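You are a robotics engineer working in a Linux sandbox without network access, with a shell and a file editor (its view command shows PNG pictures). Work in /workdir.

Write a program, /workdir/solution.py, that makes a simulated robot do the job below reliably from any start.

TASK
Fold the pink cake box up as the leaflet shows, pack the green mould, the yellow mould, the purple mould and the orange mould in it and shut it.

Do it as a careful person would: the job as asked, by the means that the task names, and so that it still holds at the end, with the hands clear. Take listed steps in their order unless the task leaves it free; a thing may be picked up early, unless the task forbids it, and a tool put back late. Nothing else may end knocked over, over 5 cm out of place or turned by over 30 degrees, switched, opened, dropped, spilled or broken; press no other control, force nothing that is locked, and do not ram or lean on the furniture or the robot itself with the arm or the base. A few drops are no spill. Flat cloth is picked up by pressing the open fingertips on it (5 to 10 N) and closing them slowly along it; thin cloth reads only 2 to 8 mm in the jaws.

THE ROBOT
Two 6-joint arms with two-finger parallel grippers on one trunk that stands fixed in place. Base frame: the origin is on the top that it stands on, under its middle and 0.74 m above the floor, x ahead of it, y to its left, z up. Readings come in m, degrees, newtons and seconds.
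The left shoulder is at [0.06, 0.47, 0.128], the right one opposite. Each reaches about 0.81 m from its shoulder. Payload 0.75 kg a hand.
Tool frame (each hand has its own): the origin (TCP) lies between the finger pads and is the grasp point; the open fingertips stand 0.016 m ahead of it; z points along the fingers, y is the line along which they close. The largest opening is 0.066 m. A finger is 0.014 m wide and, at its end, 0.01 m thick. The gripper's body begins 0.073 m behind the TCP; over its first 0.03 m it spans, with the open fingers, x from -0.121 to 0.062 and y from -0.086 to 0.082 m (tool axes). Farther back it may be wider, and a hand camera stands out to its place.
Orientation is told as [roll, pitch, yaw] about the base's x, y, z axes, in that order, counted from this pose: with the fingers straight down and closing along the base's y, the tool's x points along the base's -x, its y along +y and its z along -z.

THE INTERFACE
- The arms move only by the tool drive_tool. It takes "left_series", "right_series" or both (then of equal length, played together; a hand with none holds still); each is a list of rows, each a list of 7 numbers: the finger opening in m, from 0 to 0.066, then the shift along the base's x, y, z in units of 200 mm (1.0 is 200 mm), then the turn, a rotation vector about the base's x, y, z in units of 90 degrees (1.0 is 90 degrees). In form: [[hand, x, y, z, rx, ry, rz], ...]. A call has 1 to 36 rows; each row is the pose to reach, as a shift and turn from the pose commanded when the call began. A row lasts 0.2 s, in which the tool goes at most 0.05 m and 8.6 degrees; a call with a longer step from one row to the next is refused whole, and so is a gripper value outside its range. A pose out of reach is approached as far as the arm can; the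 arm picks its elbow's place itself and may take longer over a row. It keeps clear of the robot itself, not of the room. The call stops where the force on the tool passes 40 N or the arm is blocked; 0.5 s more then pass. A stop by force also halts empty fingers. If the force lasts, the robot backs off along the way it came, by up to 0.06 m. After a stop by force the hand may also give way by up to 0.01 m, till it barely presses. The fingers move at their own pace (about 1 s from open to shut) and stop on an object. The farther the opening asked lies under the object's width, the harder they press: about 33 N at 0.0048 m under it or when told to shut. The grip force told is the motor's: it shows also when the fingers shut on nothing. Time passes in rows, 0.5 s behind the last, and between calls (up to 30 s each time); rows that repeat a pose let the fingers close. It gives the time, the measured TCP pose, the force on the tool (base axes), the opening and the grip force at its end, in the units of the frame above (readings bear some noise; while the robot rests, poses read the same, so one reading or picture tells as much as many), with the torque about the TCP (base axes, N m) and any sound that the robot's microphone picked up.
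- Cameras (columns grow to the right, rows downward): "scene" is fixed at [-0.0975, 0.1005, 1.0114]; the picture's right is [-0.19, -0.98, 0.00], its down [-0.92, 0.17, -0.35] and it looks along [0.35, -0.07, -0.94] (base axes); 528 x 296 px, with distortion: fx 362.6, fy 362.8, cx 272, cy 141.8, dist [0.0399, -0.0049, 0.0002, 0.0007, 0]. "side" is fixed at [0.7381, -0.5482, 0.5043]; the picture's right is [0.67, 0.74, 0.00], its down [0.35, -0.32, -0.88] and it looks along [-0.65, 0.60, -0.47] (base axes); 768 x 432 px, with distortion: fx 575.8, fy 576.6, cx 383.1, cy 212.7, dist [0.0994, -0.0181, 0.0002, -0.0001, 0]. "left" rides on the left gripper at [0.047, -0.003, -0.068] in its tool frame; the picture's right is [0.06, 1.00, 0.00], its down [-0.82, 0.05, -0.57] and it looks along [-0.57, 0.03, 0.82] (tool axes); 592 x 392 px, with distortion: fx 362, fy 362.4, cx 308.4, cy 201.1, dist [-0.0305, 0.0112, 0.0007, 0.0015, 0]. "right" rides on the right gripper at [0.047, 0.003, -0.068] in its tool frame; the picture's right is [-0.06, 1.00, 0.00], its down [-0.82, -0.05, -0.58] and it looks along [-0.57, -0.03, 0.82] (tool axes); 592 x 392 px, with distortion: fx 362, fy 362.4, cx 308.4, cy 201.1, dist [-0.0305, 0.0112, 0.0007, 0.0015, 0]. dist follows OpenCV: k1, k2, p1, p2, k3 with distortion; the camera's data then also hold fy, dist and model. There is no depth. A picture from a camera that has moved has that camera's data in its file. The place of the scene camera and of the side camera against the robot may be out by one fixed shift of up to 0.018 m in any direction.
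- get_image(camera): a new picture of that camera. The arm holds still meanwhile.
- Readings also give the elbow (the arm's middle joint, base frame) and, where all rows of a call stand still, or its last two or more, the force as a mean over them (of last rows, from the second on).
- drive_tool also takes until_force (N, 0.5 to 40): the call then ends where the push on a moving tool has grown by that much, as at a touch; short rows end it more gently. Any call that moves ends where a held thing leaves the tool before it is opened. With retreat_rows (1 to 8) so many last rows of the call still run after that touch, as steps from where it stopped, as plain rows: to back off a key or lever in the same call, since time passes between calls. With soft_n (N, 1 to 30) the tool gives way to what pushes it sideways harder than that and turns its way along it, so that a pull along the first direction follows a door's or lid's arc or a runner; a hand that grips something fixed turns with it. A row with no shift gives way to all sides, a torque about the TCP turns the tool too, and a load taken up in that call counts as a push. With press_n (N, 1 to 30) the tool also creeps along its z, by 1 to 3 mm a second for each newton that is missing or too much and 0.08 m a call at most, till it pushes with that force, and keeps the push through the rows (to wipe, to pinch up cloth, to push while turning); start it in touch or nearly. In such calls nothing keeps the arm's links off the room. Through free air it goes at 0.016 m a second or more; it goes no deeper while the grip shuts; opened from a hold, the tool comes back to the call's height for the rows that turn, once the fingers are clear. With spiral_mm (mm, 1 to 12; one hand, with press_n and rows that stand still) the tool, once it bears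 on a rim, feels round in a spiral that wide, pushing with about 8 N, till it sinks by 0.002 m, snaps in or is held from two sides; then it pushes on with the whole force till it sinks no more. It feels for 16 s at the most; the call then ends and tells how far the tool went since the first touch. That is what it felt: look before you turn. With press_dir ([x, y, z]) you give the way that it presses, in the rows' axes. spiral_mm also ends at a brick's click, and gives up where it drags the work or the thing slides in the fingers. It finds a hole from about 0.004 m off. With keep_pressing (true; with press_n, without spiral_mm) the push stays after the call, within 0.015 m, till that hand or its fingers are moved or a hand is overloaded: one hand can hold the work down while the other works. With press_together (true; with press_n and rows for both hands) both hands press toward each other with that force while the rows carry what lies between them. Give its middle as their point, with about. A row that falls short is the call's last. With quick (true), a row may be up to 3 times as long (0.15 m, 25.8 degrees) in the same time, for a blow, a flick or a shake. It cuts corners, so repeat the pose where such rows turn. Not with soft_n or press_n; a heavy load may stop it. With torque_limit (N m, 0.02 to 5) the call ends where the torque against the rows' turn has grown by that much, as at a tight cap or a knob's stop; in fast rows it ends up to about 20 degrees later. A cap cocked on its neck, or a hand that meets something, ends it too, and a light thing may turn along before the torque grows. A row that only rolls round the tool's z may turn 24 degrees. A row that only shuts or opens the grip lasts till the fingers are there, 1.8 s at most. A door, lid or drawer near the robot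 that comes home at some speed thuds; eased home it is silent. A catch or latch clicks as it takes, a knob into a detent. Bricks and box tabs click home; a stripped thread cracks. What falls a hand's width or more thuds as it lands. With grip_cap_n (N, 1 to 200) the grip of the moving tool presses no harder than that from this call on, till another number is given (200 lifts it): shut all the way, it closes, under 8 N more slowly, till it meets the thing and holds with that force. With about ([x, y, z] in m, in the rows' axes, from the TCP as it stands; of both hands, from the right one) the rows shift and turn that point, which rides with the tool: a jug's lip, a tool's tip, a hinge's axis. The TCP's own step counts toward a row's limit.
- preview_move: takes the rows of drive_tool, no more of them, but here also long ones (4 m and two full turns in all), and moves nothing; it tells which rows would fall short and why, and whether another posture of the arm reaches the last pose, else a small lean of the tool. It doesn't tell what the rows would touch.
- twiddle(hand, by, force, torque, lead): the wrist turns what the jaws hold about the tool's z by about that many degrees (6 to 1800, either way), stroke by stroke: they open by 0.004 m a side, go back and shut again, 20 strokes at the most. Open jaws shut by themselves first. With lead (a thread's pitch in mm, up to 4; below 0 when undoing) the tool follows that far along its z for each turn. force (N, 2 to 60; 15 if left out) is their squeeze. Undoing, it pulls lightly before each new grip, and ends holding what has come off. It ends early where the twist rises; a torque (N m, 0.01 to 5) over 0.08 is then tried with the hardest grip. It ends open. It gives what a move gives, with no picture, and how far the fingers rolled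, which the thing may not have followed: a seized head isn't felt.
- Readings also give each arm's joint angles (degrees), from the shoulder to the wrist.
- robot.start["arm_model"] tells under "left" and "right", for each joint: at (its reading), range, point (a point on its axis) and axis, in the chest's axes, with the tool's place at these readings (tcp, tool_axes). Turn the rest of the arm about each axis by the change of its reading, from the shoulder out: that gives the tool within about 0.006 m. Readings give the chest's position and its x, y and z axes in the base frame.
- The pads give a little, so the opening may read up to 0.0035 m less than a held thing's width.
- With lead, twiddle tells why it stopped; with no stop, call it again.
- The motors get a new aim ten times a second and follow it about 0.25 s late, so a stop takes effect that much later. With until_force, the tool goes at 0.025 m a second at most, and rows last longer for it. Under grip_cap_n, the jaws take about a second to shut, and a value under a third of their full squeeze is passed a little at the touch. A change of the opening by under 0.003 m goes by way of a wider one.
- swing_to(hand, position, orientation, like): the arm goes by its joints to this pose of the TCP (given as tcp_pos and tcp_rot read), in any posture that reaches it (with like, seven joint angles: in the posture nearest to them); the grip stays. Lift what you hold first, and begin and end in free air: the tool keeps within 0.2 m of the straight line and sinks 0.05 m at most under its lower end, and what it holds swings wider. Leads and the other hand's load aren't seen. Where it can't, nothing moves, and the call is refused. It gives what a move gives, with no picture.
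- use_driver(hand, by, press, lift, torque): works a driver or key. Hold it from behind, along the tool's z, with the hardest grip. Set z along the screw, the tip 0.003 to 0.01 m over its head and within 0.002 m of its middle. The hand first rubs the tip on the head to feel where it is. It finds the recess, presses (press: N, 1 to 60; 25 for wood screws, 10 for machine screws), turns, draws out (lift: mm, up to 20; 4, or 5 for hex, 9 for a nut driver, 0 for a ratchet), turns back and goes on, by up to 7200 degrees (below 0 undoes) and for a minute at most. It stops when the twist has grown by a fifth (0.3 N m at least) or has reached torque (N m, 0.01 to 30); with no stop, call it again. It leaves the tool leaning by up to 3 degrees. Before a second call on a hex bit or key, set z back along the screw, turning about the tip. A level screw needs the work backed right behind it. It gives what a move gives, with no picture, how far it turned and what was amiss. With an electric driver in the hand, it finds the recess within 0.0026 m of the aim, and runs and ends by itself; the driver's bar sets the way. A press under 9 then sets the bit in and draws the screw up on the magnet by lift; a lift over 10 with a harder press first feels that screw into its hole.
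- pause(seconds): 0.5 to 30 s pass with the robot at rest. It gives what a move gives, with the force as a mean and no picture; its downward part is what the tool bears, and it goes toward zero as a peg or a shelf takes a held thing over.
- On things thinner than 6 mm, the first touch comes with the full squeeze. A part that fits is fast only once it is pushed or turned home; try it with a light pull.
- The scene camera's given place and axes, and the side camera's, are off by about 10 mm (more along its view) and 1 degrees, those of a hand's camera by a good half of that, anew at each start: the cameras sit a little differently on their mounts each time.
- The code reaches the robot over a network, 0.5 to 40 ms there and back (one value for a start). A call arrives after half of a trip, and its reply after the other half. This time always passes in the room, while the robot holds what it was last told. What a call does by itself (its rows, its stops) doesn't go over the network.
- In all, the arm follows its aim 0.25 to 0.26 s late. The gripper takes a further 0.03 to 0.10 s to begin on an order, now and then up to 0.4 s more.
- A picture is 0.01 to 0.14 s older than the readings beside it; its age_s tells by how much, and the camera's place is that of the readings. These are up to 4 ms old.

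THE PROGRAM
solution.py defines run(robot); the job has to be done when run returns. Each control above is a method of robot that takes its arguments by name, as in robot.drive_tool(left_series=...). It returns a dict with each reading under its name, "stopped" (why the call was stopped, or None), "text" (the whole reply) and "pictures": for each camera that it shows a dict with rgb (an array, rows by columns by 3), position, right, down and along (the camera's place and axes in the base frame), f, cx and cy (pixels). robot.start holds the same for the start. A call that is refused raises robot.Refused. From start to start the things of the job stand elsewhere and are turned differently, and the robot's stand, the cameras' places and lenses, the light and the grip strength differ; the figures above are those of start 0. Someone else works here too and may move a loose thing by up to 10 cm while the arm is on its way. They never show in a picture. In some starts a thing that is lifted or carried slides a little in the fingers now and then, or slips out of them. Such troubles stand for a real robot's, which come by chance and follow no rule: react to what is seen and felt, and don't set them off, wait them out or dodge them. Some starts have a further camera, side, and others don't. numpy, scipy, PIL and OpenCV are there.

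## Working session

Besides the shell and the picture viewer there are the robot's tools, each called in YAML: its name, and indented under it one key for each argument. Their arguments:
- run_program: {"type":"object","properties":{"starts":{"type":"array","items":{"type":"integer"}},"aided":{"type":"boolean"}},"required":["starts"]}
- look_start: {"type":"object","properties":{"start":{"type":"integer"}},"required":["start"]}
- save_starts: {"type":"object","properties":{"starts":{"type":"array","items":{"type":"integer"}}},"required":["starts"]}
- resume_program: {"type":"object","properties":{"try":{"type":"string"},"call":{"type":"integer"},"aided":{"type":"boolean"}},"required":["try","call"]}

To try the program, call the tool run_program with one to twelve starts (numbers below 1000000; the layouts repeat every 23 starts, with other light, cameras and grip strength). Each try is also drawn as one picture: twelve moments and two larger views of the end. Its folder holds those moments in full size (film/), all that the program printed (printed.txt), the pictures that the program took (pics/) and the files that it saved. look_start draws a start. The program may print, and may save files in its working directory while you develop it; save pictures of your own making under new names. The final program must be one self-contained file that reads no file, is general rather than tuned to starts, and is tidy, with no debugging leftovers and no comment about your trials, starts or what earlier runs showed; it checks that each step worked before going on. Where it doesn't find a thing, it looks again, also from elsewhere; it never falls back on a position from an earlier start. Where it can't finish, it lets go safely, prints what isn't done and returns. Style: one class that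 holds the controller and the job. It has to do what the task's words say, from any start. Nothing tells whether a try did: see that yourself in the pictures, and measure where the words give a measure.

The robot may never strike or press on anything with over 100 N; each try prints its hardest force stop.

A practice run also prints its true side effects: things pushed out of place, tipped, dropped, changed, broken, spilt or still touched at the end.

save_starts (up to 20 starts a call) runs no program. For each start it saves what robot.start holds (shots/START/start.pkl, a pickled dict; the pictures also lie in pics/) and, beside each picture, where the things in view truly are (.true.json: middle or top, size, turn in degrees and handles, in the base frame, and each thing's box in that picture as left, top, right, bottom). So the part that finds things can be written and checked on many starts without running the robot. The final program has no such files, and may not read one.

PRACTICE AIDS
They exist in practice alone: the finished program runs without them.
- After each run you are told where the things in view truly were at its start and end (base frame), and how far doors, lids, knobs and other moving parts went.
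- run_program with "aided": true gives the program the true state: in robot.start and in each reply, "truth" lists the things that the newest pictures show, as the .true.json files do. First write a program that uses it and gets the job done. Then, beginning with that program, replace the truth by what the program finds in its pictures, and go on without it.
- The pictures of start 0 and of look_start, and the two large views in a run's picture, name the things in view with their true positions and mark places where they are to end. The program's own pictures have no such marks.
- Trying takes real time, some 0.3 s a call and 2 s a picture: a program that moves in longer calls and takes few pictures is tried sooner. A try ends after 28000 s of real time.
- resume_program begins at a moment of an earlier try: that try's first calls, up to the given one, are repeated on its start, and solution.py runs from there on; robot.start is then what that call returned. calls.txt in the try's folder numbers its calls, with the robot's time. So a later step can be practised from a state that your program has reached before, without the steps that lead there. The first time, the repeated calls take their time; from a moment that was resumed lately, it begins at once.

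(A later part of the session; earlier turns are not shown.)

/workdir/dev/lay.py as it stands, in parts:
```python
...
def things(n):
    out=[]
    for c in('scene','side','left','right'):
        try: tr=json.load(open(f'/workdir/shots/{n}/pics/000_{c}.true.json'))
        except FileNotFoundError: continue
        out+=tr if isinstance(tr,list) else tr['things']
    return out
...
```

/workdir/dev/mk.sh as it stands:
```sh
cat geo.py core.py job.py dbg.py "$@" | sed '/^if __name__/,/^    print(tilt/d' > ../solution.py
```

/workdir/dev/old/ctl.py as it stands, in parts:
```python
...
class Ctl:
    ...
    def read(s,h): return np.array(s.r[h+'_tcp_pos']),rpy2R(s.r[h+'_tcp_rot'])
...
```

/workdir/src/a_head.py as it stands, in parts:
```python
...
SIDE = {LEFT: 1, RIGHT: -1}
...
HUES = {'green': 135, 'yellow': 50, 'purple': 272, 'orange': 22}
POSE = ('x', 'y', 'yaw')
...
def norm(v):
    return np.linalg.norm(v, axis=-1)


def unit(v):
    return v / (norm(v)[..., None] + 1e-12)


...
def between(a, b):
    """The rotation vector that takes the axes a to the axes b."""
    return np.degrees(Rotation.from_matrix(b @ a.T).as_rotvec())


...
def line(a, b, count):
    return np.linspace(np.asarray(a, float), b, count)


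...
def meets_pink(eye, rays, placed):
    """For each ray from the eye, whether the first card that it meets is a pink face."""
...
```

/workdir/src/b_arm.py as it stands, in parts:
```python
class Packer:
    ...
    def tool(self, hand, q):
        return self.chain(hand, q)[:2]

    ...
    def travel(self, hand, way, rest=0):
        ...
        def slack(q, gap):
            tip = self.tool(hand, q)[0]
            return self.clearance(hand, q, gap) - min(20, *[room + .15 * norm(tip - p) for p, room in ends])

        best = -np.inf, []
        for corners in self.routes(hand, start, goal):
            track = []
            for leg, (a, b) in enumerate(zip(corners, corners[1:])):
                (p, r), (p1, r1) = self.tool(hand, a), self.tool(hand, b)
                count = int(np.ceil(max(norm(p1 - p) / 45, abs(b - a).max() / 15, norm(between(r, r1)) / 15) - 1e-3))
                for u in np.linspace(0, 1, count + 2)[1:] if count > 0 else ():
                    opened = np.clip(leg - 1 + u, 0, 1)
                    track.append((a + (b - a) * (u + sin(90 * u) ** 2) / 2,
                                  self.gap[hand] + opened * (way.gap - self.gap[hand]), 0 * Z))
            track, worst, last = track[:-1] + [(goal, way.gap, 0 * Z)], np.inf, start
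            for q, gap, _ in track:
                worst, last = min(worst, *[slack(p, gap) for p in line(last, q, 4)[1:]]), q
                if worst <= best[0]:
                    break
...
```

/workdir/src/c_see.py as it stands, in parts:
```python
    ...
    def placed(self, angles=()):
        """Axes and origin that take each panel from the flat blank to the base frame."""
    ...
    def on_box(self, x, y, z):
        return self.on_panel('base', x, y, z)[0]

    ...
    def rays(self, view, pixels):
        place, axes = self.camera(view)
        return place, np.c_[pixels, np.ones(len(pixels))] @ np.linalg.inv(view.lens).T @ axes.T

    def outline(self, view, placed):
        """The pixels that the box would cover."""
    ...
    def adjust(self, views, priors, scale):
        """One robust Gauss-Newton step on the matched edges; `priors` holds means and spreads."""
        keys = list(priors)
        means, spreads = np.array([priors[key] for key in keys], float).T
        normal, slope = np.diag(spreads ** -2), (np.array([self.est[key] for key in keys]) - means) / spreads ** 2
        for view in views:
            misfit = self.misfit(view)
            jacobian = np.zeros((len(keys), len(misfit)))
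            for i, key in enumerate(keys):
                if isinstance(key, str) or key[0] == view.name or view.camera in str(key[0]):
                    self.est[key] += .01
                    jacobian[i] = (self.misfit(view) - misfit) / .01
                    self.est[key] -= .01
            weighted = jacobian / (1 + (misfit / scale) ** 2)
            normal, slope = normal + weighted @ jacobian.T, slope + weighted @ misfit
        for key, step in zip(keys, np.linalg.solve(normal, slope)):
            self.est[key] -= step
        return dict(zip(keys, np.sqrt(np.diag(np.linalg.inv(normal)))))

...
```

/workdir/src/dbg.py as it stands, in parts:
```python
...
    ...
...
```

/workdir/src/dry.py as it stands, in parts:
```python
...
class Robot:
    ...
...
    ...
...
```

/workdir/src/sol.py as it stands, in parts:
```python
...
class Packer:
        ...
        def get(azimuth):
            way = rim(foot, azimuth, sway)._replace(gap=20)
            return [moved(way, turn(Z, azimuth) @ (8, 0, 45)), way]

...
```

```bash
        self.load[LEFT] = (ring - astride.tip) @ astride.axes
        self.lift(LEFT, 80)
        self.check_grip(LEFT, 1.5, f'the {colour} mould')
        self.travel(LEFT, down[0])
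        self.check_grip(LEFT, 1.5, f'the {colour} mould')
        self.move(LEFT, *down[1:], speed=60)
        self.load[LEFT] = np.zeros((0, 3))
        self.move(LEFT, down[-1]._replace(gap=9))
        self.move(LEFT, *[way._replace(gap=9) for way in down[-2::-1]])
        self.look(LEFT, lean=25)

    # ---- Lid

    def fold_tuck(self, top=120):
        """Pinch the tuck flap from the side and overbend it."""
        self.steady(RIGHT, 'side', -30)
        first, rest = self.est['tuck'], .62 * top
        inward = [first, *span(first, top, 12)]

        def plan(slant, side):
            def pinch(angle, gap=0):
                point, axes = self.on_panel('tuck', -251, 78, 1.5, {'tuck': angle})
                return Way(point, axes @ frame((sin(slant), -cos(slant), 0), side * Z), gap)

            return [backed(pinch(first, 44), 40), pinch(first, 44), *map(pinch, (*inward, *span(top, rest, 15))),
                    pinch(rest, 26), backed(pinch(rest, 26), 45)]

        ways = self.choose(LEFT, plan, product((20, 30, 10), (1, -1)), touch=['tuck'])
        self.travel(LEFT, ways[0])
        self.move(LEFT, ways[1])
        self.move(LEFT, ways[2])
        self.check_grip(LEFT, 1, 'the tuck flap')
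        self.move(LEFT, *ways[3:len(inward) + 2])
        self.wait(10)
        self.move(LEFT, *ways[len(inward) + 2:])
        self.est['tuck'] = 70
        self.look()

    def fold_wing(self, k, top=148):
        """Sweep a wing in with one finger, then squeeze it against the lid."""
        hand, name, squeezed = HAND[k], 'wing' + SIGN[k], 46 * sin(top) + 3
        self.steady(OTHER[hand], 'side', -30 if k > 0 else 20)

        def plan(slant, side):
            def at(ahead, out, gap=44):
                point, axes = self.on_panel('lid', -170, k * (97 + out), 1.5 + ahead - gap / 2)
                return Way(point, axes @ frame((cos(slant), -k * sin(slant), 0), side * k * Z), gap)

            return [at(-26, 75), at(-26, 37), at(-12, 37), at(5, 35), at(18, 26), at(26, 14), at(31, 2), at(32, -11),
                    at(32, -40, 40), at(squeezed - 1.5, -40, squeezed), at(56, -40, 64), at(56, 30, 64)]

        ways = self.choose(hand, plan, product((70, 80, 55), (1, -1)), touch=(name, 'lid'))
        self.travel(hand, ways[0])
        self.move(hand, *ways[1:9], speed=60)
        self.move(hand, ways[9])
        self.wait(5)
        self.move(hand, *ways[10:])
        self.est[name] = 86
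        self.look()

    def shut(self):
        """With the fingers astride the tuck flap's crease, steer the flap in; then press the lid down."""
        if self.holder:
            self.let_go()
            self.look(LEFT)
        lid, tuck = self.est['lid'], self.est['tuck']

        def plan(y, side):
            def astride(lid, tuck, on_tuck, on_lid, press):
                angles = dict(back=91.4, lid=lid, tuck=tuck)
                a, b = (self.on_panel(name, x, y, 0, angles)[0] for name, x in (('tuck', -215 - on_tuck), ('lid', on_lid - 215)))
                return Way((a + b) / 2, frame(np.cross(self.turned(Y), a - b), side * (a - b)), norm(a - b), -press * Z)

            def on_top(lid):
                point = self.on_panel('lid', -178, y, 0, dict(back=91.4, lid=lid))[0]
                return Way(point + self.turned(33 * X), self.turned(frame(-Z, side * X)), OPEN, -5 * Z)

            ways = [astride(*row) for row in (
                (lid, tuck, 24, 16, 0), (lid, tuck + 10, 24, 18, 3), (12, 92, 26, 22, 4), (25, 100, 30, 28, 4),
                (38, 105, 35, 35, 3), (50, 110, 38, 38, 3), (58, 112, 37, 38, 3), (66, 110, 32, 38, 3))]
            return [backed(ways[0], 45), *ways, on_top(74), on_top(82), on_top(89)]

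        ways = self.choose(LEFT, plan, product((30, 50), (1, -1)), touch=('lid', 'tuck'))
        self.travel(LEFT, ways[0])
        self.move(LEFT, *ways[1:], speed=45)
        self.wait(12)
        self.move(LEFT, moved(ways[-1], 0), moved(ways[-1], 50 * Z), speed=30)
        self.est.update(back=90, lid=89, tuck=90)
        self.look(LEFT, RIGHT)

    # ---- The job

    def steps(self):
        """For each step: what it brings about, how to tell that it is done, and how to do it."""
        def over(name, angle):
            return lambda: self.est[name] > angle

        yield 'the blank found', lambda: bool(self.seen), self.get_bearings
        yield 'the front wall folded', over('front', 70), self.fold_front
        yield 'the back wall folded', over('back', 55), self.fold_back
        for k, wall in product((-1, 1), ('back', 'front')):
            name = f'{wall} ear{SIGN[k]}'
            yield f'the {name} folded', over(name, 65), partial(self.fold_ear, wall, k)
        for k in (1, -1):
            yield f'the side flap{SIGN[k]} raised', over('outer' + SIGN[k], 25), partial(self.raise_side, k)
        for k in (-1, 1):
            yield f'the side wall{SIGN[k]} locked', partial(self.latched.__contains__, k), partial(self.roll_side, k)
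        for colour in HUES:
            yield f'the {colour} mould packed', partial(self.is_packed, colour), partial(self.pack, colour)
        yield 'the tuck flap folded', over('tuck', 55), self.fold_tuck
        for k in (1, -1):
            yield f'the wing{SIGN[k]} folded', over('wing' + SIGN[k], 78), partial(self.fold_wing, k)
        yield 'the lid shut', over('lid', 84), self.shut

    def release(self):
        """Open both hands, draw them back and park them."""
        self.holder = None
        for hand in SIDE:
            self.load[hand] = np.zeros((0, 3))
            self.withdraw(hand, 45 if self.aim(hand).tip[2] < 190 else 0, max(30, self.gap[hand]))
        for hand in SIDE:
            self.park(hand)

    def ensure(self, aim, done, do):
        for _ in range(3):
            if done():
                return True
            try:
                do()
            except (RuntimeError, self.robot.Refused) as trouble:
                print(f'Trouble on the way to {aim}: {trouble}')
                self.release()
                if self.seen:
                    self.look(LEFT, RIGHT)
        return done()

    def work(self):
        left = list(self.steps())
        try:
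            while left and self.ensure(*left[0]):
                left.pop(0)
        except (RuntimeError, self.robot.Refused) as trouble:
            print(f'Cannot go on: {trouble}')
        try:
            self.release()
        except (RuntimeError, self.robot.Refused) as trouble:
            print(f'The hands could not be parked: {trouble}')
        print('Not done: ' + ', '.join(step[0] for step in left) if left else 'The box is packed and shut.')


def run(robot):
    Packer(robot).work()
E
python3 - <<'E'
import re
s=open('b_arm.py').read()
s=s.replace("        self.holder = None\n","        self.seen = {}\n        self.holder = self.grip = None\n        self.packing = False\n",1)
open('b_arm.py','w').write(s)
s=open('a_head.py').read()
s=s.replace("SLABS = {","FOLDS = list(PANELS)[1:]\nSLABS = {",1)
open('a_head.py','w').write(s)
E
cat > dbg.py <<'E'


import pickle, sys, time, traceback
np.set_printoptions(precision=1, suppress=True, linewidth=220)
NAMES = {'front': 'front wall', 'back': 'back wall', 'lid': 'lid', 'tuck': 'tuck flap'}
for k_, n_ in (('+', 'right '), ('-', 'left ')):
    NAMES.update({'front ear' + k_: n_ + 'front ear', 'back ear' + k_: n_ + 'back ear', 'outer' + k_: n_ + 'outer wall',
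                  'top' + k_: n_ + 'wall top', 'inner' + k_: n_ + 'inner wall', 'wing' + k_: n_ + 'lid wing'})
SHORT = lambda n: n.replace('front ear', 'fe').replace('back ear', 'be').replace('outer', 'o').replace('inner', 'i')
VERBOSE = False; SAVE = True; SIDECAM = False


class Spy:
    def __init__(s, rb):
        s.rb = rb; s.n = 0; s.start = rb.start; s.Refused = rb.Refused; s.tr = {}; s.when = {}; s.box = None; s.tm = []; s.t = 0; s.take(rb.start)
    def take(s, r):
        s.t = r.get('time', s.t)
        for t in r.get('truth') or ():
            if t['name'] == 'pink cake box': s.box = t
            for k, n in NAMES.items():
                if t['name'] == 'pink cake box ' + n: s.tr[k] = t['now']; s.when[k] = s.n
        if r.get('truth'): s.tm = [t for t in r['truth'] if t['name'] == 'mould'] or s.tm
        if r.get('stopped'): print(f'    STOP #{s.n}', r['stopped'][:70])
        for l in r.get('text', '').splitlines():
            if any(w in l for w in ('click', 'thud', 'crack', 'out of reach')): print(f'    NOTE #{s.n}', l[:120])
        return r
    def __getattr__(s, k):
        def f(**a): s.n += 1; return s.take(getattr(s.rb, k)(**a))
        return f


class Dbg(Packer):
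    shown = {}; nlog = 0; stop_at = None; raw = {}
    def state(s): return {k: v for k, v in s.__dict__.items() if k not in ('robot', 'raw', 'stop_at')} | {'reading': {k: v for k, v in s.reading.items() if k != 'pictures'}}
    def truth(s):
        b = s.robot.box
        return dict(s.robot.tr, x=b['centre'][0] * 1e3, y=b['centre'][1] * 1e3, yaw=b['yaw'] - 90, tilt=b['tilt']) if b else {}
    def develop(s, camera, picture):
        v = super().develop(camera, picture); s.raw = dict(list(s.raw.items())[-24:]); s.raw[v.name] = (camera, picture, {k: x for k, x in s.reading.items() if k not in ('pictures', 'truth')}); return v
    def dump(s, tag, views, before):
        s.nlog += 1
        if SAVE: pickle.dump(dict(tag=tag, state=before, pics=[s.raw[v.name] for v in views], truth=s.truth(), tm=s.robot.tm), open(f'look{s.nlog:02d}.pkl', 'wb'))
    def calibrate(s, scene, views):
        before = pickle.loads(pickle.dumps(s.state())); ok = super().calibrate(scene, views); s.dump('cal', [scene] + views, before)
        print('  cal', ok, 'support', [round(100 * s.support(v)) for v in [scene] + views], 'own', np.std([s.vector(v.name) for v in views], 0).round(2).tolist())
        if VERBOSE:
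            for h in SIDE: print('  ', h, s.vector(h + ' joints'), s.vector(h), s.vector(h + ' flex')[1:3].round(2).tolist())
        s.report('cal'); return ok
    def measure(s, views):
        before = pickle.loads(pickle.dumps(s.state())); q = super().measure(views); s.dump('look', views, before); s.report(f'look{s.nlog} {q:.2f}'); return q
    def report(s, tag):
        t = s.truth(); o = f'  {tag} t{s.robot.t:.0f} ({s.est["x"]:.0f} {s.est["y"]:.0f} {s.est["yaw"]:.0f})'
        if t: o += ' err' + str(np.array([s.est[k] - t[k] for k in POSE])) + (f' tilt{t["tilt"]}' if t['tilt'] else '')
        for k in FOLDS:
            fresh = k in t and s.robot.when[k] >= s.robot.n - 4; e = s.est[k] - t[k] if fresh else 0
            if abs(s.est[k] - s.shown.get(k, 0)) > 4 or abs(e) > 5:
                o += f' {SHORT(k)}={s.est[k]:.0f}' + (f'[{t[k]:.0f}]' if abs(e) > 2 else ''); s.shown = {**s.shown, k: s.est[k]}
        print(o)
    def locate(s, colour):
        p = super().locate(colour)
        if s.robot.tm:
            M = np.array([t['centre'] for t in s.robot.tm]) * 1e3 - 10.5 * Z; print('  mould', p, 'err', p - M[norm(M - p).argmin()])
        return p
    def choose(s, hand, plan, choices, part=slice(None), **o):
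        ways = super().choose(hand, plan, choices, part, **o); r = s.rate(hand, ways[part], **o)
        if r < (1 if VERBOSE else .5):
            q = None; m = []
            for w in ways[part]: q = s.solve(hand, w, q); m.append((s.margin(hand, q), s.clearance(hand, q, w.gap, o.get('skip', 2), o.get('touch', ()), o.get('alone', False))))
            m = np.array(m); print('    tight', plan.__qualname__.split('.')[1], hand, 'margin %.0f@%d room %.0f@%d' % (m[:, 0].min(), m[:, 0].argmin(), m[:, 1].min(), m[:, 1].argmin()))
        return ways
    def play(s, tracks, **o):
        for h, t in tracks.items():
            m = min(s.margin(h, r[0]) for r in t) if not o else 9
            if m < 2: print('    !! margin', h, round(m), traceback.extract_stack()[-3].name)
            if o:
                c = min(s.clearance(h, r[0], r[1]) for r in t)
                if c < 0: print('    !! travel room', h, round(c), traceback.extract_stack()[-3].name)
        super().play(tracks, **o)
        if SIDECAM and not o and 'side' in s.robot.start['pictures']: s.robot.get_image(camera='side'); s.say(traceback.extract_stack()[-3].name + ':' + str(traceback.extract_stack()[-3].lineno), *tracks)
    def say(s, tag, *hs):
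        t = s.truth(); o = f'    {tag} #{s.robot.n}'
        for h in hs: o += f' {h[0].upper()}e{s.tool(h, s.true_joints(h))[0] - s.aim(h).tip} F{np.round(s.reading[h + "_wrist_force"])} g{s.opening(h):.1f}'
        last = getattr(s, 'last', {}); s.last = t
        print(o, ' '.join(f'{SHORT(k)}={v:.0f}' for k, v in t.items() if abs(v - last.get(k, v)) > 1.5))
    def ensure(s, aim, done, do):
        if s.stop_at and s.stop_at in aim: raise SystemExit
        if not done():
            name = aim[4:].replace(' ', '_'); print(f'{name} #{s.robot.n}')
            if SAVE: pickle.dump(s.state() | {'n': s.robot.n}, open(f'at_{name}.pkl', 'wb'))
        return super().ensure(aim, done, do)


def go(robot, resume=None, stop_at=None):
    if resume:
        s = Dbg.__new__(Dbg); d = pickle.load(open(resume, 'rb')); s.robot = Spy(robot); s.robot.n = d.pop('n'); s.__dict__.update(d)
    else: s = Dbg(Spy(robot))
    s.stop_at = stop_at
    try: s.work()
    except SystemExit: pickle.dump(s.state() | {'n': s.robot.n}, open('at_end.pkl', 'wb')); print('stopped at', s.robot.n)
    return s
E
cat > mk.sh <<'E'
cd /workdir/src; cat a_head.py b_arm.py c_see.py d_job.py > sol.py
if [ "$1" = final ]; then cp sol.py ../solution.py; else cat sol.py dbg.py > dsol.py; cp dsol.py ../solution.py; printf '\n\n%b\n' "${1:-def run(robot): go(robot)}" >> ../solution.py; fi
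E
cat > dry.py <<'E'
"""kinematic dry run: perfect robot, every step succeeds"""
import sys,pickle,time; sys.path.insert(0,'../dev')
import dsol; from dsol import *
import lay
dsol.SAVE=False; dsol.VERBOSE='-v' in sys.argv
EDGE={6:310,8:310,12:260,7:410,9:410,18:410,19:410}
class Robot:
    class Refused(Exception): pass
    def __init__(s,n):
        s.start=pickle.load(open(f'/workdir/shots/{n}/start.pkl','rb')); s.t=0; s.k=Packer(s); s.q=dict(s.k.joints); s.c={h:s.k.tcp(h,s.q[h]) for h in SIDE}; s.g={h:.066 for h in SIDE}
    def reply(s):
        r=dict(s.start,time=s.t,stopped=None,text='')
        for h in SIDE:
            p,R=s.k.tcp(h,s.q[h]); r[h+'_tcp_pos']=p/1e3; r[h+'_tcp_rot']=Rotation.from_matrix(R@DOWN).as_euler('xyz',degrees=True); r[h+'_joint angles']=np.insert(s.q[h],2,0); r[h+'_finger_gap']=max(s.g[h],.004)
        return r
    def swing_to(s,hand,position,orientation,like):
        s.c[hand]=np.array(position)*1e3,Rotation.from_euler('xyz',orientation,degrees=True).as_matrix()@DOWN; s.q[hand]=np.array(like)[JOINTS]; s.t+=2.5; return s.reply()
    def drive_tool(s,**k):
        for h in SIDE:
            p0,R0=s.c[h]
            for row in k.get(h+'_series',[]):
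                row=np.array(row); p=p0+row[1:4]*200; R=spin(row[4:]*90)@R0; f=3 if k.get('quick') else 1
                if norm(p-s.c[h][0])>50*f or norm(between(s.c[h][1],R))>8.6*f: print('!! REFUSED',h,norm(p-s.c[h][0]).round(),norm(between(s.c[h][1],R)).round(1),[x.name for x in traceback.extract_stack()[-7:-4]])
                s.q[h]=s.k.solve(h,Way(p+TIP*R[:,2],R),s.q[h]); s.c[h]=p,R; s.g[h]=row[0]
        s.t+=.5+.2*len(k.get('left_series') or k['right_series']); return s.reply()
    def get_image(s,camera): s.t+=1.2; return {'pictures':s.start['pictures']}
    def pause(s,seconds): s.t+=seconds; return s.reply()
class Dry(Dbg):
    def photograph(s,c): s.robot.get_image(camera=c)
    def get_bearings(s):
        for h in(RIGHT,LEFT): s.park(h)
        tr=lay.things(s.no); b=[x for x in tr if x['name']=='pink cake box'][0]; s.est.update(x=b['centre'][0]*1e3,y=b['centre'][1]*1e3,yaw=b['yaw']-90); s.edge=EDGE.get(s.no,360)
        s.moulds=dict(zip(HUES,np.unique([x['centre'] for x in tr if x['name']=='mould'],axis=0)*1e3-10.5*Z)); n=len(s.survey(RIGHT)+s.survey(LEFT)); s.seen=dict(s.est)
        if n<18: print('views',n)
    def search(s,*a): pass
    def overlap(s,v): return 1
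    def measure(s,v): s.clicks=1; return 1
    def note_moulds(s,v): return []
    def sight(s,v,c): s.flip=-getattr(s,'flip',1); r=unit(np.array([s.flip*.3,0,-1])); return s.moulds[c]+19.5*Z-200*r,r
    def pack(s,c): super().pack(c); s.moulds[c]=s.on_box(-14,44*list(HUES).index(c)-66,3)
    def fold_ear(s,w,k):
        super().fold_ear(w,k)
        if w=='back': s.est['back']=75
    def ensure(s,aim,done,do): s.aimed=aim; return Packer.ensure(s,aim,done,do)
import builtins
for n in [int(a) for a in sys.argv[1:] if a[0]!='-']:
    t=time.time(); s=Dry(Spy(Robot(n))); s.no=n; s.aimed=''; dsol.print=lambda *a:builtins.print(*a,'<',s.aimed[4:]); print('==',n); s.work(); print(round(s.robot.t),'s',s.robot.n,'calls, cpu',round(time.time()-t))
E
sh mk.sh; export OMP_NUM_THREADS=1; python3 dry.py 11 -v
```

```text
== 11
!! REFUSED right 36.0 29.1 ['view_from', 'travel', 'play']
!! REFUSED right 37.0 31.1 ['view_from', 'travel', 'play']
!! REFUSED right 38.0 31.0 ['view_from', 'travel', 'play']
!! REFUSED right 38.0 29.1 ['view_from', 'travel', 'play']
    tight fold_back right margin 34@1 room 12@0 < back wall folded
    tight fingertip left margin 25@0 room 11@0 < back wall folded
    tight fold_ear right margin 22@1 room 5@14 < back ear- folded
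    tight grab_front right margin 41@1 room 7@1 < back ear+ folded
    tight fold_ear left margin 14@0 room 2@1 < back ear+ folded
    tight roll_side right margin 38@13 room 3@14 < side wall- locked
    tight roll_side left margin 38@13 room 3@14 < side wall+ locked
    tight fold_tuck left margin 11@1 room 14@14 < tuck flap folded
    tight fold_wing left margin 17@0 room 10@9 < wing+ folded
    tight grab_side left margin 26@0 room 9@1 < wing- folded
    tight fold_wing right margin 15@0 room 10@9 < wing- folded
The box is packed and shut. < lid shut
826 s 381 calls, cpu 106
```

```bash
cd /workdir/src; python3 - <<'E'
s=open('b_arm.py').read()
old=s[s.index("                (p, r), (p1, r1) = self.tool(hand, a)"):s.index("                for u in np.linspace(0, 1, count + 2)")]
new="""                poses = [self.tool(hand, q) for q in line(a, b, 6)]
                count = int(np.ceil(max(abs(b - a).max() / 15, *[
                    max(norm(p1 - p) / 9, norm(between(r, r1)) / 3.4) for (p, r), (p1, r1) in zip(poses, poses[1:])]) - 1e-3))
"""
s=s.replace(old,new); open('b_arm.py','w').write(s)
E
sh mk.sh "def run(robot): globals().update(VERBOSE=True); go(robot, stop_at='back ear+')"; export OMP_NUM_THREADS=1; (python3 dry.py 12 > ../tmp/d1.txt & python3 dry.py 9 > ../tmp/d2.txt; wait); cat ../tmp/d1.txt ../tmp/d2.txt
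```

```text
== 12
    tight fold_ear right margin 15@0 room -20@3 < back ear- folded
    tight fold_ear left margin 5@0 room 2@1 < back ear+ folded
    tight roll_side right margin 44@13 room 3@14 < side wall- locked
    tight roll_side left margin 44@13 room 3@14 < side wall+ locked
    tight fold_wing left margin 12@1 room 4@9 < wing+ folded
    tight fold_wing right margin 12@0 room 4@9 < wing- folded
    tight shut left margin 36@0 room -2@0 < lid shut
    !! travel room left -2 shut < lid shut
The box is packed and shut. < lid shut
831 s 381 calls, cpu 133
== 9
    !! travel room left -1 park < front wall folded
    tight fold_ear left margin 14@0 room 2@1 < back ear+ folded
    tight roll_side right margin 38@13 room 3@14 < side wall- locked
    tight roll_side left margin 38@13 room 3@14 < side wall+ locked
The box is packed and shut. < lid shut
829 s 381 calls, cpu 98
```

run_program:
  starts: [11,9,4,0]
  aided: true

```text
start 11: the program crashed; ended at 73 s after 44 calls; force stops 0; side effects: none; picture: runs/061_start11/film.png
truly, at the start (base frame, m): pink cake box middle [0.222, -0.118, 0.002], turned 89.0 degrees; mould middle [0.07, 0.339, 0.02], turned -129.0 degrees; pink cake box inside top [0.218, -0.118, 0.003], turned 89.0 degrees; mould middle [0.017, 0.274, 0.02], turned -122.0 degrees; mould middle [0.135, 0.286, 0.02], turned -115.0 degrees; mould middle [0.083, 0.221, 0.02], turned -108.0 degrees; pink cake box left inner wall middle [0.218, -0.317, 0.002], turned to 0.0 degrees (shut 90.0, open 0.0); pink cake box left front ear middle [0.3, -0.248, 0.002], turned to -0.0 degrees (shut 90.0, open 0.0); pink cake box left wall top middle [0.218, -0.286, 0.002], turned to 0.0 degrees (shut 90.0, open 0.0);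 pink cake box left outer wall middle [0.219, -0.255, 0.002], turned to -0.0 degrees (shut 90.0, open 0.0); small white board middle [0.076, 0.28, 0.005], turned -129.0 degrees; pink cake box right inner wall middle [0.226, 0.08, 0.002], turned to 0.0 degrees (shut 90.0, open 0.0); pink cake box left back ear middle [0.139, -0.245, 0.002], turned to 0.0 degrees (shut 90.0, open 0.0); pink cake box right wall top middle [0.225, 0.05, 0.002], turned to 0.0 degrees (shut 90.0, open 0.0); pink cake box front wall middle [0.304, -0.12, 0.002], turned to -0.0 degrees (shut 90.0, open 0.0); pink cake box right front ear middle [0.305, 0.009, 0.002], turned to -0.0 degrees (shut 90.0, open 0.0)
truly, at the end (base frame, m): pink cake box middle [0.222, -0.118, 0.002], turned 89.0 degrees; mould middle [0.07, 0.339, 0.02], turned -129.0 degrees; pink cake box inside top [0.218, -0.118, 0.003], turned 89.0 degrees; mould middle [0.017, 0.274, 0.02], turned -122.0 degrees; mould middle [0.135, 0.286, 0.02], turned -115.0 degrees; mould middle [0.083, 0.221, 0.02], turned -108.0 degrees; pink cake box left inner wall middle [0.218, -0.317, 0.002], turned to 0.0 degrees (shut 90.0, open 0.0); pink cake box left front ear middle [0.3, -0.248, 0.002], turned to -0.0 degrees (shut 90.0, open 0.0); pink cake box left wall top middle [0.218, -0.286, 0.002], turned to 0.0 degrees (shut 90.0, open 0.0); pink cake box left outer wall middle [0.219, -0.255, 0.002], turned to -0.0 degrees (shut 90.0, open 0.0); pink cake box left back ear middle [0.139, -0.245, 0.002], turned to 0.0 degrees (shut 90.0, open 0.0); small white board middle [0.076, 0.28, 0.005], turned -129.0 degrees; pink cake box front wall middle [0.304, -0.12, 0.002], turned to -0.0 degrees (shut 90.0, open 0.0); pink cake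 box left lid wing middle [0.056, -0.232, 0.002], turned to 0.0 degrees (shut 90.0, open 0.0); pink cake box right inner wall middle [0.226, 0.08, 0.002], turned to 0.0 degrees (shut 90.0, open 0.0); pink cake box back wall middle [0.14, -0.117, 0.002], turned to -0.0 degrees (shut 90.0, open 0.0)
truly, parts that move: pink cake box left inner wall turns from 90 (shut) to 0 (open) degrees: 0 at the start, 0 to 0 on the way, 0 at the end; pink cake box left front ear turns from 90 (shut) to 0 (open) degrees: -0 at the start, -0 to -0 on the way, -0 at the end; pink cake box left wall top turns from 90 (shut) to 0 (open) degrees: 0 at the start, 0 to 0 on the way, 0 at the end; pink cake box left outer wall turns from 90 (shut) to 0 (open) degrees: -0 at the start, -0 to -0 on the way, -0 at the end; pink cake box right inner wall turns from 90 (shut) to 0 (open) degrees: 0 at the start, 0 to 0 on the way, 0 at the end; pink cake box left back ear turns from 90 (shut) to 0 (open) degrees: 0 at the start, 0 to 0 on the way, 0 at the end; pink cake box right wall top turns from 90 (shut) to 0 (open) degrees: 0 at the start, 0 to 0 on the way, 0 at the end; pink cake box front wall turns from 90 (shut) to 0 (open) degrees: -0 at the start, -0 to -0 on the way, -0 at the end
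blank_found #0
Traceback (most recent call last):
  File "solution.py", line 1568, in run
    def run(robot): globals().update(VERBOSE=True); go(robot, stop_at='back ear+')
                                                    ~~^^^^^^^^^^^^^^^^^^^^^^^^^^^^
  File "solution.py", line 1563, in go
    try: s.work()
         ~~~~~~^^
  File "solution.py", line 1453, in work
    while left and self.ensure(*left[0]):
                   ~~~~~~~~~~~^^^^^^^^^^
  File "solution.py", line 1555, in ensure
    return super().ensure(aim, done, do)
           ~~~~~~~~~~~~~~^^^^^^^^^^^^^^^
  File "solution.py", line 1442, in ensure
    do()
    ~~^^
  File "solution.py", line 857, in get_bearings
    and self.calibrate(later, views):
        ~~~~~~~~~~~~~~^^^^^^^^^^^^^^
  File "solution.py", line 1509, in calibrate
    before = pickle.loads(pickle.dumps(s.state())); ok = super().calibrate(scene, views); s.dump('cal', [scene] + views, before)
                                                         ~~~~~~~~~~~~~~~~~^^^^^^^^^^^^^^
  File "solution.py", line 790, in calibrate
    self.adjust([scene] + views, priors, scale)
    ~~~~~~~~~~~^^^^^^^^^^^^^^^^^^^^^^^^^^^^^^^^
  File "solution.py", line 696, in adjust
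    misfit = self.misfit(view)
  File "solution.py", line 687, in misfit
    chosen, found, normals = view.edges
                             ^^^^^^^^^^
AttributeError: 'types.SimpleNamespace' object has no attribute 'edges'

start 9: the program crashed; ended at 68 s after 44 calls; force stops 0; side effects: none; picture: runs/061_start9/film.png
truly, at the start (base frame, m): pink cake box middle [0.29, 0.056, 0.002], turned 105.0 degrees; mould middle [0.124, 0.333, 0.021], turned -166.0 degrees; pink cake box inside top [0.287, 0.055, 0.003], turned 105.0 degrees; mould middle [0.042, 0.313, 0.021], turned -159.0 degrees; mould middle [0.143, 0.251, 0.021], turned -152.0 degrees; mould middle [0.062, 0.231, 0.021], turned -145.0 degrees; pink cake box right inner wall middle [0.239, 0.248, 0.002], turned to 0.0 degrees (shut 90.0, open 0.0); pink cake box right front ear middle [0.335, 0.201, 0.002], turned to -0.0 degrees (shut 90.0, open 0.0); pink cake box right wall top middle [0.247, 0.218, 0.002], turned to -0.0 degrees (shut 90.0, open 0.0); pink cake box left inner wall middle [0.342, -0.136, 0.002], turned to -0.0 degrees (shut 90.0, open 0.0); pink cake box right outer wall middle [0.255, 0.188, 0.002], turned to -0.0 degrees (shut 90.0, open 0.0); pink cake box left wall top middle [0.334, -0.106, 0.002], turned to -0.0 degrees (shut 90.0, open 0.0); small white board middle [0.093, 0.282, 0.005], turned -166.0 degrees; pink cake box left outer wall middle [0.326, -0.076, 0.002], turned to -0.0 degrees (shut 90.0, open 0.0); pink cake box right back ear middle [0.179, 0.159, 0.002], turned to 0.0 degrees (shut 90.0, open 0.0)
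truly, at the end (base frame, m): pink cake box middle [0.29, 0.056, 0.002], turned 105.0 degrees; mould middle [0.124, 0.333, 0.021], turned -166.0 degrees; pink cake box inside top [0.287, 0.055, 0.003], turned 105.0 degrees; mould middle [0.042, 0.313, 0.021], turned -159.0 degrees; mould middle [0.143, 0.251, 0.021], turned -152.0 degrees; mould middle [0.062, 0.231, 0.021], turned -145.0 degrees; pink cake box right inner wall middle [0.239, 0.248, 0.002], turned to 0.0 degrees (shut 90.0, open 0.0); pink cake box right front ear middle [0.335, 0.201, 0.002], turned to -0.0 degrees (shut 90.0, open 0.0); pink cake box right wall top middle [0.247, 0.218, 0.002], turned to -0.0 degrees (shut 90.0, open 0.0); pink cake box right outer wall middle [0.255, 0.188, 0.002], turned to -0.0 degrees (shut 90.0, open 0.0); pink cake box left inner wall middle [0.342, -0.136, 0.002], turned to -0.0 degrees (shut 90.0, open 0.0); small white board middle [0.093, 0.282, 0.005], turned -166.0 degrees; pink cake box right back ear middle [0.179, 0.159, 0.002], turned to 0.0 degrees (shut 90.0, open 0.0); pink cake box left wall top middle [0.334, -0.106, 0.002], turned to -0.0 degrees (shut 90.0, open 0.0); pink cake box left back ear middle [0.246, -0.089, 0.002], turned to 0.0 degrees (shut 90.0, open 0.0); pink cake box left outer wall middle [0.326, -0.076, 0.002], turned to -0.0 degrees (shut 90.0, open 0.0)
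truly, parts that move: pink cake box right inner wall turns from 90 (shut) to 0 (open) degrees: 0 at the start, 0 to 0 on the way, 0 at the end; pink cake box right front ear turns from 90 (shut) to 0 (open) degrees: -0 at the start, -0 to -0 on the way, -0 at the end; pink cake box right wall top turns from 90 (shut) to 0 (open) degrees: -0 at the start, -0 to -0 on the way, -0 at the end; pink cake box left inner wall turns from 90 (shut) to 0 (open) degrees: -0 at the start, -0 to -0 on the way, -0 at the end; pink cake box right outer wall turns from 90 (shut) to 0 (open) degrees: -0 at the start, -0 to -0 on the way, -0 at the end; pink cake box left wall top turns from 90 (shut) to 0 (open) degrees: -0 at the start, -0 to -0 on the way, -0 at the end; pink cake box left outer wall turns from 90 (shut) to 0 (open) degrees: -0 at the start, -0 to -0 on the way, -0 at the end; pink cake box right back ear turns from 90 (shut) to 0 (open) degrees: 0 at the start, 0 to 0 on the way, 0 at the end
blank_found #0
Traceback (most recent call last):
  File "solution.py", line 1568, in run
    def run(robot): globals().update(VERBOSE=True); go(robot, stop_at='back ear+')
                                                    ~~^^^^^^^^^^^^^^^^^^^^^^^^^^^^
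  File "solution.py", line 1563, in go
    try: s.work()
         ~~~~~~^^
  File "solution.py", line 1453, in work
    while left and self.ensure(*left[0]):
                   ~~~~~~~~~~~^^^^^^^^^^
  File "solution.py", line 1555, in ensure
    return super().ensure(aim, done, do)
           ~~~~~~~~~~~~~~^^^^^^^^^^^^^^^
  File "solution.py", line 1442, in ensure
    do()
    ~~^^
  File "solution.py", line 857, in get_bearings
    and self.calibrate(later, views):
        ~~~~~~~~~~~~~~^^^^^^^^^^^^^^
  File "solution.py", line 1509, in calibrate
    before = pickle.loads(pickle.dumps(s.state())); ok = super().calibrate(scene, views); s.dump('cal', [scene] + views, before)
                                                         ~~~~~~~~~~~~~~~~~^^^^^^^^^^^^^^
  File "solution.py", line 790, in calibrate
    self.adjust([scene] + views, priors, scale)
    ~~~~~~~~~~~^^^^^^^^^^^^^^^^^^^^^^^^^^^^^^^^
  File "solution.py", line 696, in adjust
    misfit = self.misfit(view)
  File "solution.py", line 687, in misfit
    chosen, found, normals = view.edges
                             ^^^^^^^^^^
AttributeError: 'types.SimpleNamespace' object has no attribute 'edges'

start 4: the program crashed; ended at 68 s after 44 calls; force stops 0; side effects: none; picture: runs/061_start4/film.png
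truly, at the start (base frame, m): pink cake box middle [0.21, -0.105, 0.002], turned 67.0 degrees; mould middle [0.106, 0.249, 0.02], turned -68.0 degrees; pink cake box inside top [0.206, -0.104, 0.003], turned 67.0 degrees; mould middle [0.137, 0.171, 0.02], turned -61.0 degrees; mould middle [0.184, 0.28, 0.02], turned -54.0 degrees; mould middle [0.215, 0.202, 0.02], turned -47.0 degrees; pink cake box left front ear middle [0.234, -0.255, 0.002], turned to -0.0 degrees (shut 90.0, open 0.0); pink cake box left inner wall middle [0.132, -0.288, 0.002], turned to 0.0 degrees (shut 90.0, open 0.0); pink cake box left wall top middle [0.144, -0.26, 0.002], turned to 0.0 degrees (shut 90.0, open 0.0); pink cake box left outer wall middle [0.157, -0.231, 0.002], turned to -0.0 degrees (shut 90.0, open 0.0); pink cake box front wall middle [0.285, -0.137, 0.002], turned to -0.0 degrees (shut 90.0, open 0.0); small white board middle [0.16, 0.226, 0.005], turned -68.0 degrees
truly, at the end (base frame, m): pink cake box middle [0.21, -0.105, 0.002], turned 67.0 degrees; mould middle [0.106, 0.249, 0.02], turned -68.0 degrees; pink cake box inside top [0.206, -0.104, 0.003], turned 67.0 degrees; mould middle [0.137, 0.171, 0.02], turned -61.0 degrees; mould middle [0.184, 0.28, 0.02], turned -54.0 degrees; mould middle [0.215, 0.202, 0.02], turned -47.0 degrees; pink cake box left front ear middle [0.234, -0.255, 0.002], turned to -0.0 degrees (shut 90.0, open 0.0); pink cake box left inner wall middle [0.132, -0.288, 0.002], turned to 0.0 degrees (shut 90.0, open 0.0); small white board middle [0.16, 0.226, 0.005], turned -68.0 degrees; pink cake box left wall top middle [0.144, -0.26, 0.002], turned to 0.0 degrees (shut 90.0, open 0.0); pink cake box left outer wall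 middle [0.157, -0.231, 0.002], turned to -0.0 degrees (shut 90.0, open 0.0); pink cake box front wall middle [0.285, -0.137, 0.002], turned to -0.0 degrees (shut 90.0, open 0.0); pink cake box right inner wall middle [0.288, 0.077, 0.002], turned to 0.0 degrees (shut 90.0, open 0.0); pink cake box left back ear middle [0.085, -0.192, 0.002], turned to 0.0 degrees (shut 90.0, open 0.0); pink cake box right wall top middle [0.276, 0.049, 0.002], turned to 0.0 degrees (shut 90.0, open 0.0); pink cake box right back ear middle [0.186, 0.045, 0.002], turned to 0.0 degrees (shut 90.0, open 0.0)
truly, parts that move: pink cake box left front ear turns from 90 (shut) to 0 (open) degrees: -0 at the start, -0 to -0 on the way, -0 at the end; pink cake box left inner wall turns from 90 (shut) to 0 (open) degrees: 0 at the start, 0 to 0 on the way, 0 at the end; pink cake box left wall top turns from 90 (shut) to 0 (open) degrees: 0 at the start, 0 to 0 on the way, 0 at the end; pink cake box left outer wall turns from 90 (shut) to 0 (open) degrees: -0 at the start, -0 to -0 on the way, -0 at the end; pink cake box front wall turns from 90 (shut) to 0 (open) degrees: -0 at the start, -0 to -0 on the way, -0 at the end; pink cake box left back ear turns from 90 (shut) to 0 (open) degrees: 0 at the start, 0 to 0 on the way, 0 at the end; pink cake box back wall turns from 90 (shut) to 0 (open) degrees: -0 at the start, -0 to -0 on the way, -0 at the end; pink cake box right front ear turns from 90 (shut) to 0 (open) degrees: -0 at the start, -0 to -0 on the way, -0 at the end
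blank_found #0
Traceback (most recent call last):
  File "solution.py", line 1568, in run
    def run(robot): globals().update(VERBOSE=True); go(robot, stop_at='back ear+')
                                                    ~~^^^^^^^^^^^^^^^^^^^^^^^^^^^^
  File "solution.py", line 1563, in go
    try: s.work()
         ~~~~~~^^
  File "solution.py", line 1453, in work
    while left and self.ensure(*left[0]):
                   ~~~~~~~~~~~^^^^^^^^^^
  File "solution.py", line 1555, in ensure
    return super().ensure(aim, done, do)
           ~~~~~~~~~~~~~~^^^^^^^^^^^^^^^
  File "solution.py", line 1442, in ensure
    do()
    ~~^^
  File "solution.py", line 857, in get_bearings
    and self.calibrate(later, views):
        ~~~~~~~~~~~~~~^^^^^^^^^^^^^^
  File "solution.py", line 1509, in calibrate
    before = pickle.loads(pickle.dumps(s.state())); ok = super().calibrate(scene, views); s.dump('cal', [scene] + views, before)
                                                         ~~~~~~~~~~~~~~~~~^^^^^^^^^^^^^^
  File "solution.py", line 790, in calibrate
    self.adjust([scene] + views, priors, scale)
    ~~~~~~~~~~~^^^^^^^^^^^^^^^^^^^^^^^^^^^^^^^^
  File "solution.py", line 696, in adjust
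    misfit = self.misfit(view)
  File "solution.py", line 687, in misfit
    chosen, found, normals = view.edges
                             ^^^^^^^^^^
AttributeError: 'types.SimpleNamespace' object has no attribute 'edges'

start 0: the program crashed; ended at 71 s after 44 calls; force stops 0; side effects: none; picture: runs/061_start0/film.png
truly, at the start (base frame, m): pink cake box middle [0.222, -0.044, 0.002], turned 75.0 degrees; mould middle [0.104, 0.311, 0.02], turned -109.0 degrees; pink cake box inside top [0.218, -0.043, 0.003], turned 75.0 degrees; mould middle [0.077, 0.231, 0.02], turned -102.0 degrees; mould middle [0.184, 0.284, 0.02], turned -95.0 degrees; mould middle [0.157, 0.204, 0.02], turned -88.0 degrees; pink cake box right front ear middle [0.333, 0.059, 0.002], turned to -0.0 degrees (shut 90.0, open 0.0); pink cake box right outer wall middle [0.258, 0.088, 0.002], turned to -0.0 degrees (shut 90.0, open 0.0); pink cake box front wall middle [0.301, -0.065, 0.002], turned to -0.0 degrees (shut 90.0, open 0.0); pink cake box right wall top middle [0.266, 0.118, 0.002], turned to 0.0 degrees (shut 90.0, open 0.0); pink cake box right inner wall middle [0.274, 0.148, 0.002], turned to 0.0 degrees (shut 90.0, open 0.0); pink cake box right back ear middle [0.178, 0.101, 0.002], turned to 0.0 degrees (shut 90.0, open 0.0); pink cake box back wall middle [0.143, -0.023, 0.002], turned to -0.0 degrees (shut 90.0, open 0.0); pink cake box left front ear middle [0.267, -0.189, 0.002], turned to -0.0 degrees (shut 90.0, open 0.0); pink cake box right lid wing middle [0.095, 0.111, 0.002], turned to 0.0 degrees (shut 90.0, open 0.0); pink cake box left outer wall middle [0.187, -0.176, 0.002], turned to -0.0 degrees (shut 90.0, open 0.0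)
truly, at the end (base frame, m): pink cake box middle [0.222, -0.044, 0.002], turned 75.0 degrees; mould middle [0.104, 0.311, 0.02], turned -109.0 degrees; pink cake box inside top [0.218, -0.043, 0.003], turned 75.0 degrees; mould middle [0.077, 0.231, 0.02], turned -102.0 degrees; mould middle [0.184, 0.284, 0.02], turned -95.0 degrees; mould middle [0.157, 0.204, 0.02], turned -88.0 degrees; pink cake box left front ear middle [0.267, -0.189, 0.002], turned to -0.0 degrees (shut 90.0, open 0.0); pink cake box left inner wall middle [0.171, -0.236, 0.002], turned to 0.0 degrees (shut 90.0, open 0.0); small white board middle [0.131, 0.258, 0.005], turned -109.0 degrees; pink cake box left wall top middle [0.179, -0.206, 0.002], turned to 0.0 degrees (shut 90.0, open 0.0); pink cake box right inner wall middle [0.274, 0.148, 0.002], turned to 0.0 degrees (shut 90.0, open 0.0); pink cake box left outer wall middle [0.187, -0.176, 0.002], turned to -0.0 degrees (shut 90.0, open 0.0); pink cake box right wall top middle [0.266, 0.118, 0.002], turned to 0.0 degrees (shut 90.0, open 0.0); pink cake box right outer wall middle [0.258, 0.088, 0.002], turned to -0.0 degrees (shut 90.0, open 0.0); pink cake box right back ear middle [0.178, 0.101, 0.002], turned to 0.0 degrees (shut 90.0, open 0.0); pink cake box left back ear middle [0.111, -0.147, 0.002], turned to 0.0 degrees (shut 90.0, open 0.0)
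truly, parts that move: pink cake box right front ear turns from 90 (shut) to 0 (open) degrees: -0 at the start, -0 to -0 on the way, -0 at the end; pink cake box right outer wall turns from 90 (shut) to 0 (open) degrees: -0 at the start, -0 to -0 on the way, -0 at the end; pink cake box front wall turns from 90 (shut) to 0 (open) degrees: -0 at the start, -0 to -0 on the way, -0 at the end; pink cake box right wall top turns from 90 (shut) to 0 (open) degrees: 0 at the start, 0 to 0 on the way, 0 at the end; pink cake box right inner wall turns from 90 (shut) to 0 (open) degrees: 0 at the start, 0 to 0 on the way, 0 at the end; pink cake box right back ear turns from 90 (shut) to 0 (open) degrees: 0 at the start, 0 to 0 on the way, 0 at the end; pink cake box back wall turns from 90 (shut) to 0 (open) degrees: -0 at the start, -0 to -0 on the way, -0 at the end; pink cake box left front ear turns from 90 (shut) to 0 (open) degrees: -0 at the start, -0 to -0 on the way, -0 at the end
blank_found #0
Traceback (most recent call last):
  File "solution.py", line 1568, in run
    def run(robot): globals().update(VERBOSE=True); go(robot, stop_at='back ear+')
                                                    ~~^^^^^^^^^^^^^^^^^^^^^^^^^^^^
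  File "solution.py", line 1563, in go
    try: s.work()
         ~~~~~~^^
  File "solution.py", line 1453, in work
    while left and self.ensure(*left[0]):
                   ~~~~~~~~~~~^^^^^^^^^^
  File "solution.py", line 1555, in ensure
    return super().ensure(aim, done, do)
           ~~~~~~~~~~~~~~^^^^^^^^^^^^^^^
  File "solution.py", line 1442, in ensure
    do()
    ~~^^
  File "solution.py", line 857, in get_bearings
    and self.calibrate(later, views):
        ~~~~~~~~~~~~~~^^^^^^^^^^^^^^
  File "solution.py", line 1509, in calibrate
    before = pickle.loads(pickle.dumps(s.state())); ok = super().calibrate(scene, views); s.dump('cal', [scene] + views, before)
                                                         ~~~~~~~~~~~~~~~~~^^^^^^^^^^^^^^
  File "solution.py", line 790, in calibrate
    self.adjust([scene] + views, priors, scale)
    ~~~~~~~~~~~^^^^^^^^^^^^^^^^^^^^^^^^^^^^^^^^
  File "solution.py", line 696, in adjust
    misfit = self.misfit(view)
  File "solution.py", line 687, in misfit
    chosen, found, normals = view.edges
                             ^^^^^^^^^^
AttributeError: 'types.SimpleNamespace' object has no attribute 'edges'
```

```bash
cd /workdir/src; python3 - <<'E'
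s=open('c_see.py').read()
s=s.replace('''        for view in views:
            self.search([view], {(view.name, i)''','''        for view in [scene] + views:
            self.search([view], {(view.name, i)''')
open('c_see.py','w').write(s)
s=open('dry.py').read()
s=s.replace("import builtins",'''class Syn(Dbg):
    """synthetic pictures of what the program expects"""
    def photograph(s,c):
        rb=s.robot.rb; k=rb.k; p=dict(rb.start['pictures'][c]); p['dist']=np.zeros(5); s.robot.get_image(camera=c)
        if c in SIDE:
            tip,R=k.tool(c,rb.q[c]); p['position']=(tip+R@k.mount[c][0])/1e3; p['right'],p['down'],p['along']=(R@k.mount[c][1]).T
        if s.seen: k.est.update({a:s.est[a] for a in(*POSE,*FOLDS)})
        else: b=[x for x in lay.things(s.no) if x['name']=='pink cake box'][0]; k.est.update(x=b['centre'][0]*1e3,y=b['centre'][1]*1e3,yaw=b['yaw']-90)
        if not k.moulds: k.moulds=dict(zip(HUES,np.unique([x['centre'] for x in lay.things(s.no) if x['name']=='mould'],axis=0)*1e3-10.5*Z))
        for i,m in enumerate(HUES):
            if s.seen and m not in s.moulds: k.moulds[m]=k.on_box(-14,44*i-66,3)
        v=k.develop(c,p); H,W=v.vote.shape; G=np.stack(np.meshgrid(np.arange(W),np.arange(H)),-1).reshape(-1,2); eye,r=k.rays(v,G)
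        im=np.where(((eye-r*eye[2]/r[:,2:])[:,:1]<EDGE.get(s.no,360)),[90,140,160],[150,150,140]); m=cv2.dilate(k.outline(v,k.placed()).astype(np.uint8),np.ones((7,7))).ravel()>0
        im[np.nonzero(m)[0][meets_pink(eye,r[m],k.placed())]]=230,160,180
        for n,col in zip(HUES,((20,160,60),(220,190,20),(100,20,170),(240,100,20))): im[norm(np.cross(k.moulds[n]+19.5*Z-eye,unit(r)))<21]=col
        p['rgb']=im.reshape(H,W,3).astype(np.uint8); s.clicks=1; return s.develop(c,p)
import builtins''').replace("s=Dry(Spy","s=(Syn if '-s' in sys.argv else Dry)(Spy")
open('dry.py','w').write(s)
s=open('dbg.py').read()
s=s.replace("VERBOSE = False;",'''import builtins
def print(*a):
    with open('log.txt', 'a') as f: builtins.print(*a, file=f)
    if not str(a[0]).startswith(' '): builtins.print(*a, end='; ')
VERBOSE = False;''')
open('dbg.py','w').write(s)
E
sh mk.sh "def run(robot): globals().update(VERBOSE=True); go(robot, stop_at='back ear+')"; export OMP_NUM_THREADS=1; timeout 560 python3 dry.py 4 -s 2>&1 | cut -c1-150 | tail -70
```

```text
== 4; blank_found #0 < 
  cal True support [99, 100, 100, 100, 100, 100, 99, 100, 99, 99, 100, 100, 100, 99, 99, 100, 99, 100, 100] own [0.01, 0.01, 0.01, 0.03, 0.04, 0.04] <
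  cal t85 (210 -105 -23) < 
front_wall_folded #44 < 
  look2 1.00 t104 (294 -130 -0) < 
  look3 0.99 t154 (294 -130 -0) front=88 fe+=-12 fe-=-12 < 
back_wall_folded #71 < 
  look4 0.98 t222 (294 -130 0) back=91 tuck=-12 be+=-27 be-=-27 < 
back_ear-_folded #100 < 
  look5 0.98 t235 (270 -85 5) < 
  look6 0.98 t260 (270 -85 5) be-=85 < 
front_ear-_folded #115 < 
  look7 0.98 t277 (270 -85 5) fe-=85 < 
back_ear+_folded #122 < 
  look8 0.97 t298 (270 -85 -0) < 
    tight fold_ear left margin 22@17 room 4@2 < 
  look9 0.96 t325 (270 -85 -0) be+=85 < 
front_ear+_folded #141 < 
  look10 0.97 t344 (270 -85 -0) fe+=85 wing-=5 < 
side_flap+_raised #148 < 
  look11 0.97 t364 (271 -85 -0) o+=45 top+=28 i+=5 < 
side_flap-_raised #158 < 
  look12 0.97 t385 (270 -0 0) tuck=-7 wing+=5 < 
  look13 0.96 t405 (270 -0 0) o-=45 top-=32 < 
side_wall-_locked #180 < 
    tight roll_side right margin 38@13 room 3@14 < 
  look14 0.95 t440 (270 0 0) o-=90 top-=88 i-=100 < 
  look15 0.95 t451 (270 0 0) wing+=11 < 
side_wall+_locked #202 < 
  look16 0.97 t469 (270 0 0) wing-=12 < 
    tight roll_side left margin 38@13 room 3@14 < 
  look17 0.95 t505 (270 0 0) o+=90 top+=88 i+=100 wing-=18 < 
  look18 0.93 t516 (270 0 0) < 
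green_mould_packed #235 < 
  look19 0.98 t521 (270 20 -0) wing-=24 < 
  look20 0.98 t532 (270 20 0) < 
  look21 0.99 t565 (270 20 0) < 
yellow_mould_packed #262 < 
  look22 0.98 t596 (270 20 0) < 
purple_mould_packed #278 < 
  look23 0.98 t628 (270 20 0) < 
orange_mould_packed #294 < 
  look24 0.99 t663 (270 20 0) tuck=-3 < 
tuck_flap_folded #310 < 
  look25 0.91 t675 (270 -30 0) < 
  look26 0.94 t707 (270 -30 -0) tuck=70 < 
wing+_folded #327 < 
  look27 0.95 t731 (270 -30 -0) wing+=86 < 
wing-_folded #335 < 
  look28 0.99 t749 (270 20 -0) < 
  look29 0.98 t771 (270 20 -0) wing-=86 i-=96 < 
lid_shut #355 < 
  look30 0.98 t781 (270 20 0) < 
  look31 0.99 t813 (270 20 0) lid=89 tuck=90 top+=92 top-=93 < 
The box is packed and shut. < 
824 s 377 calls, cpu 236; 
```

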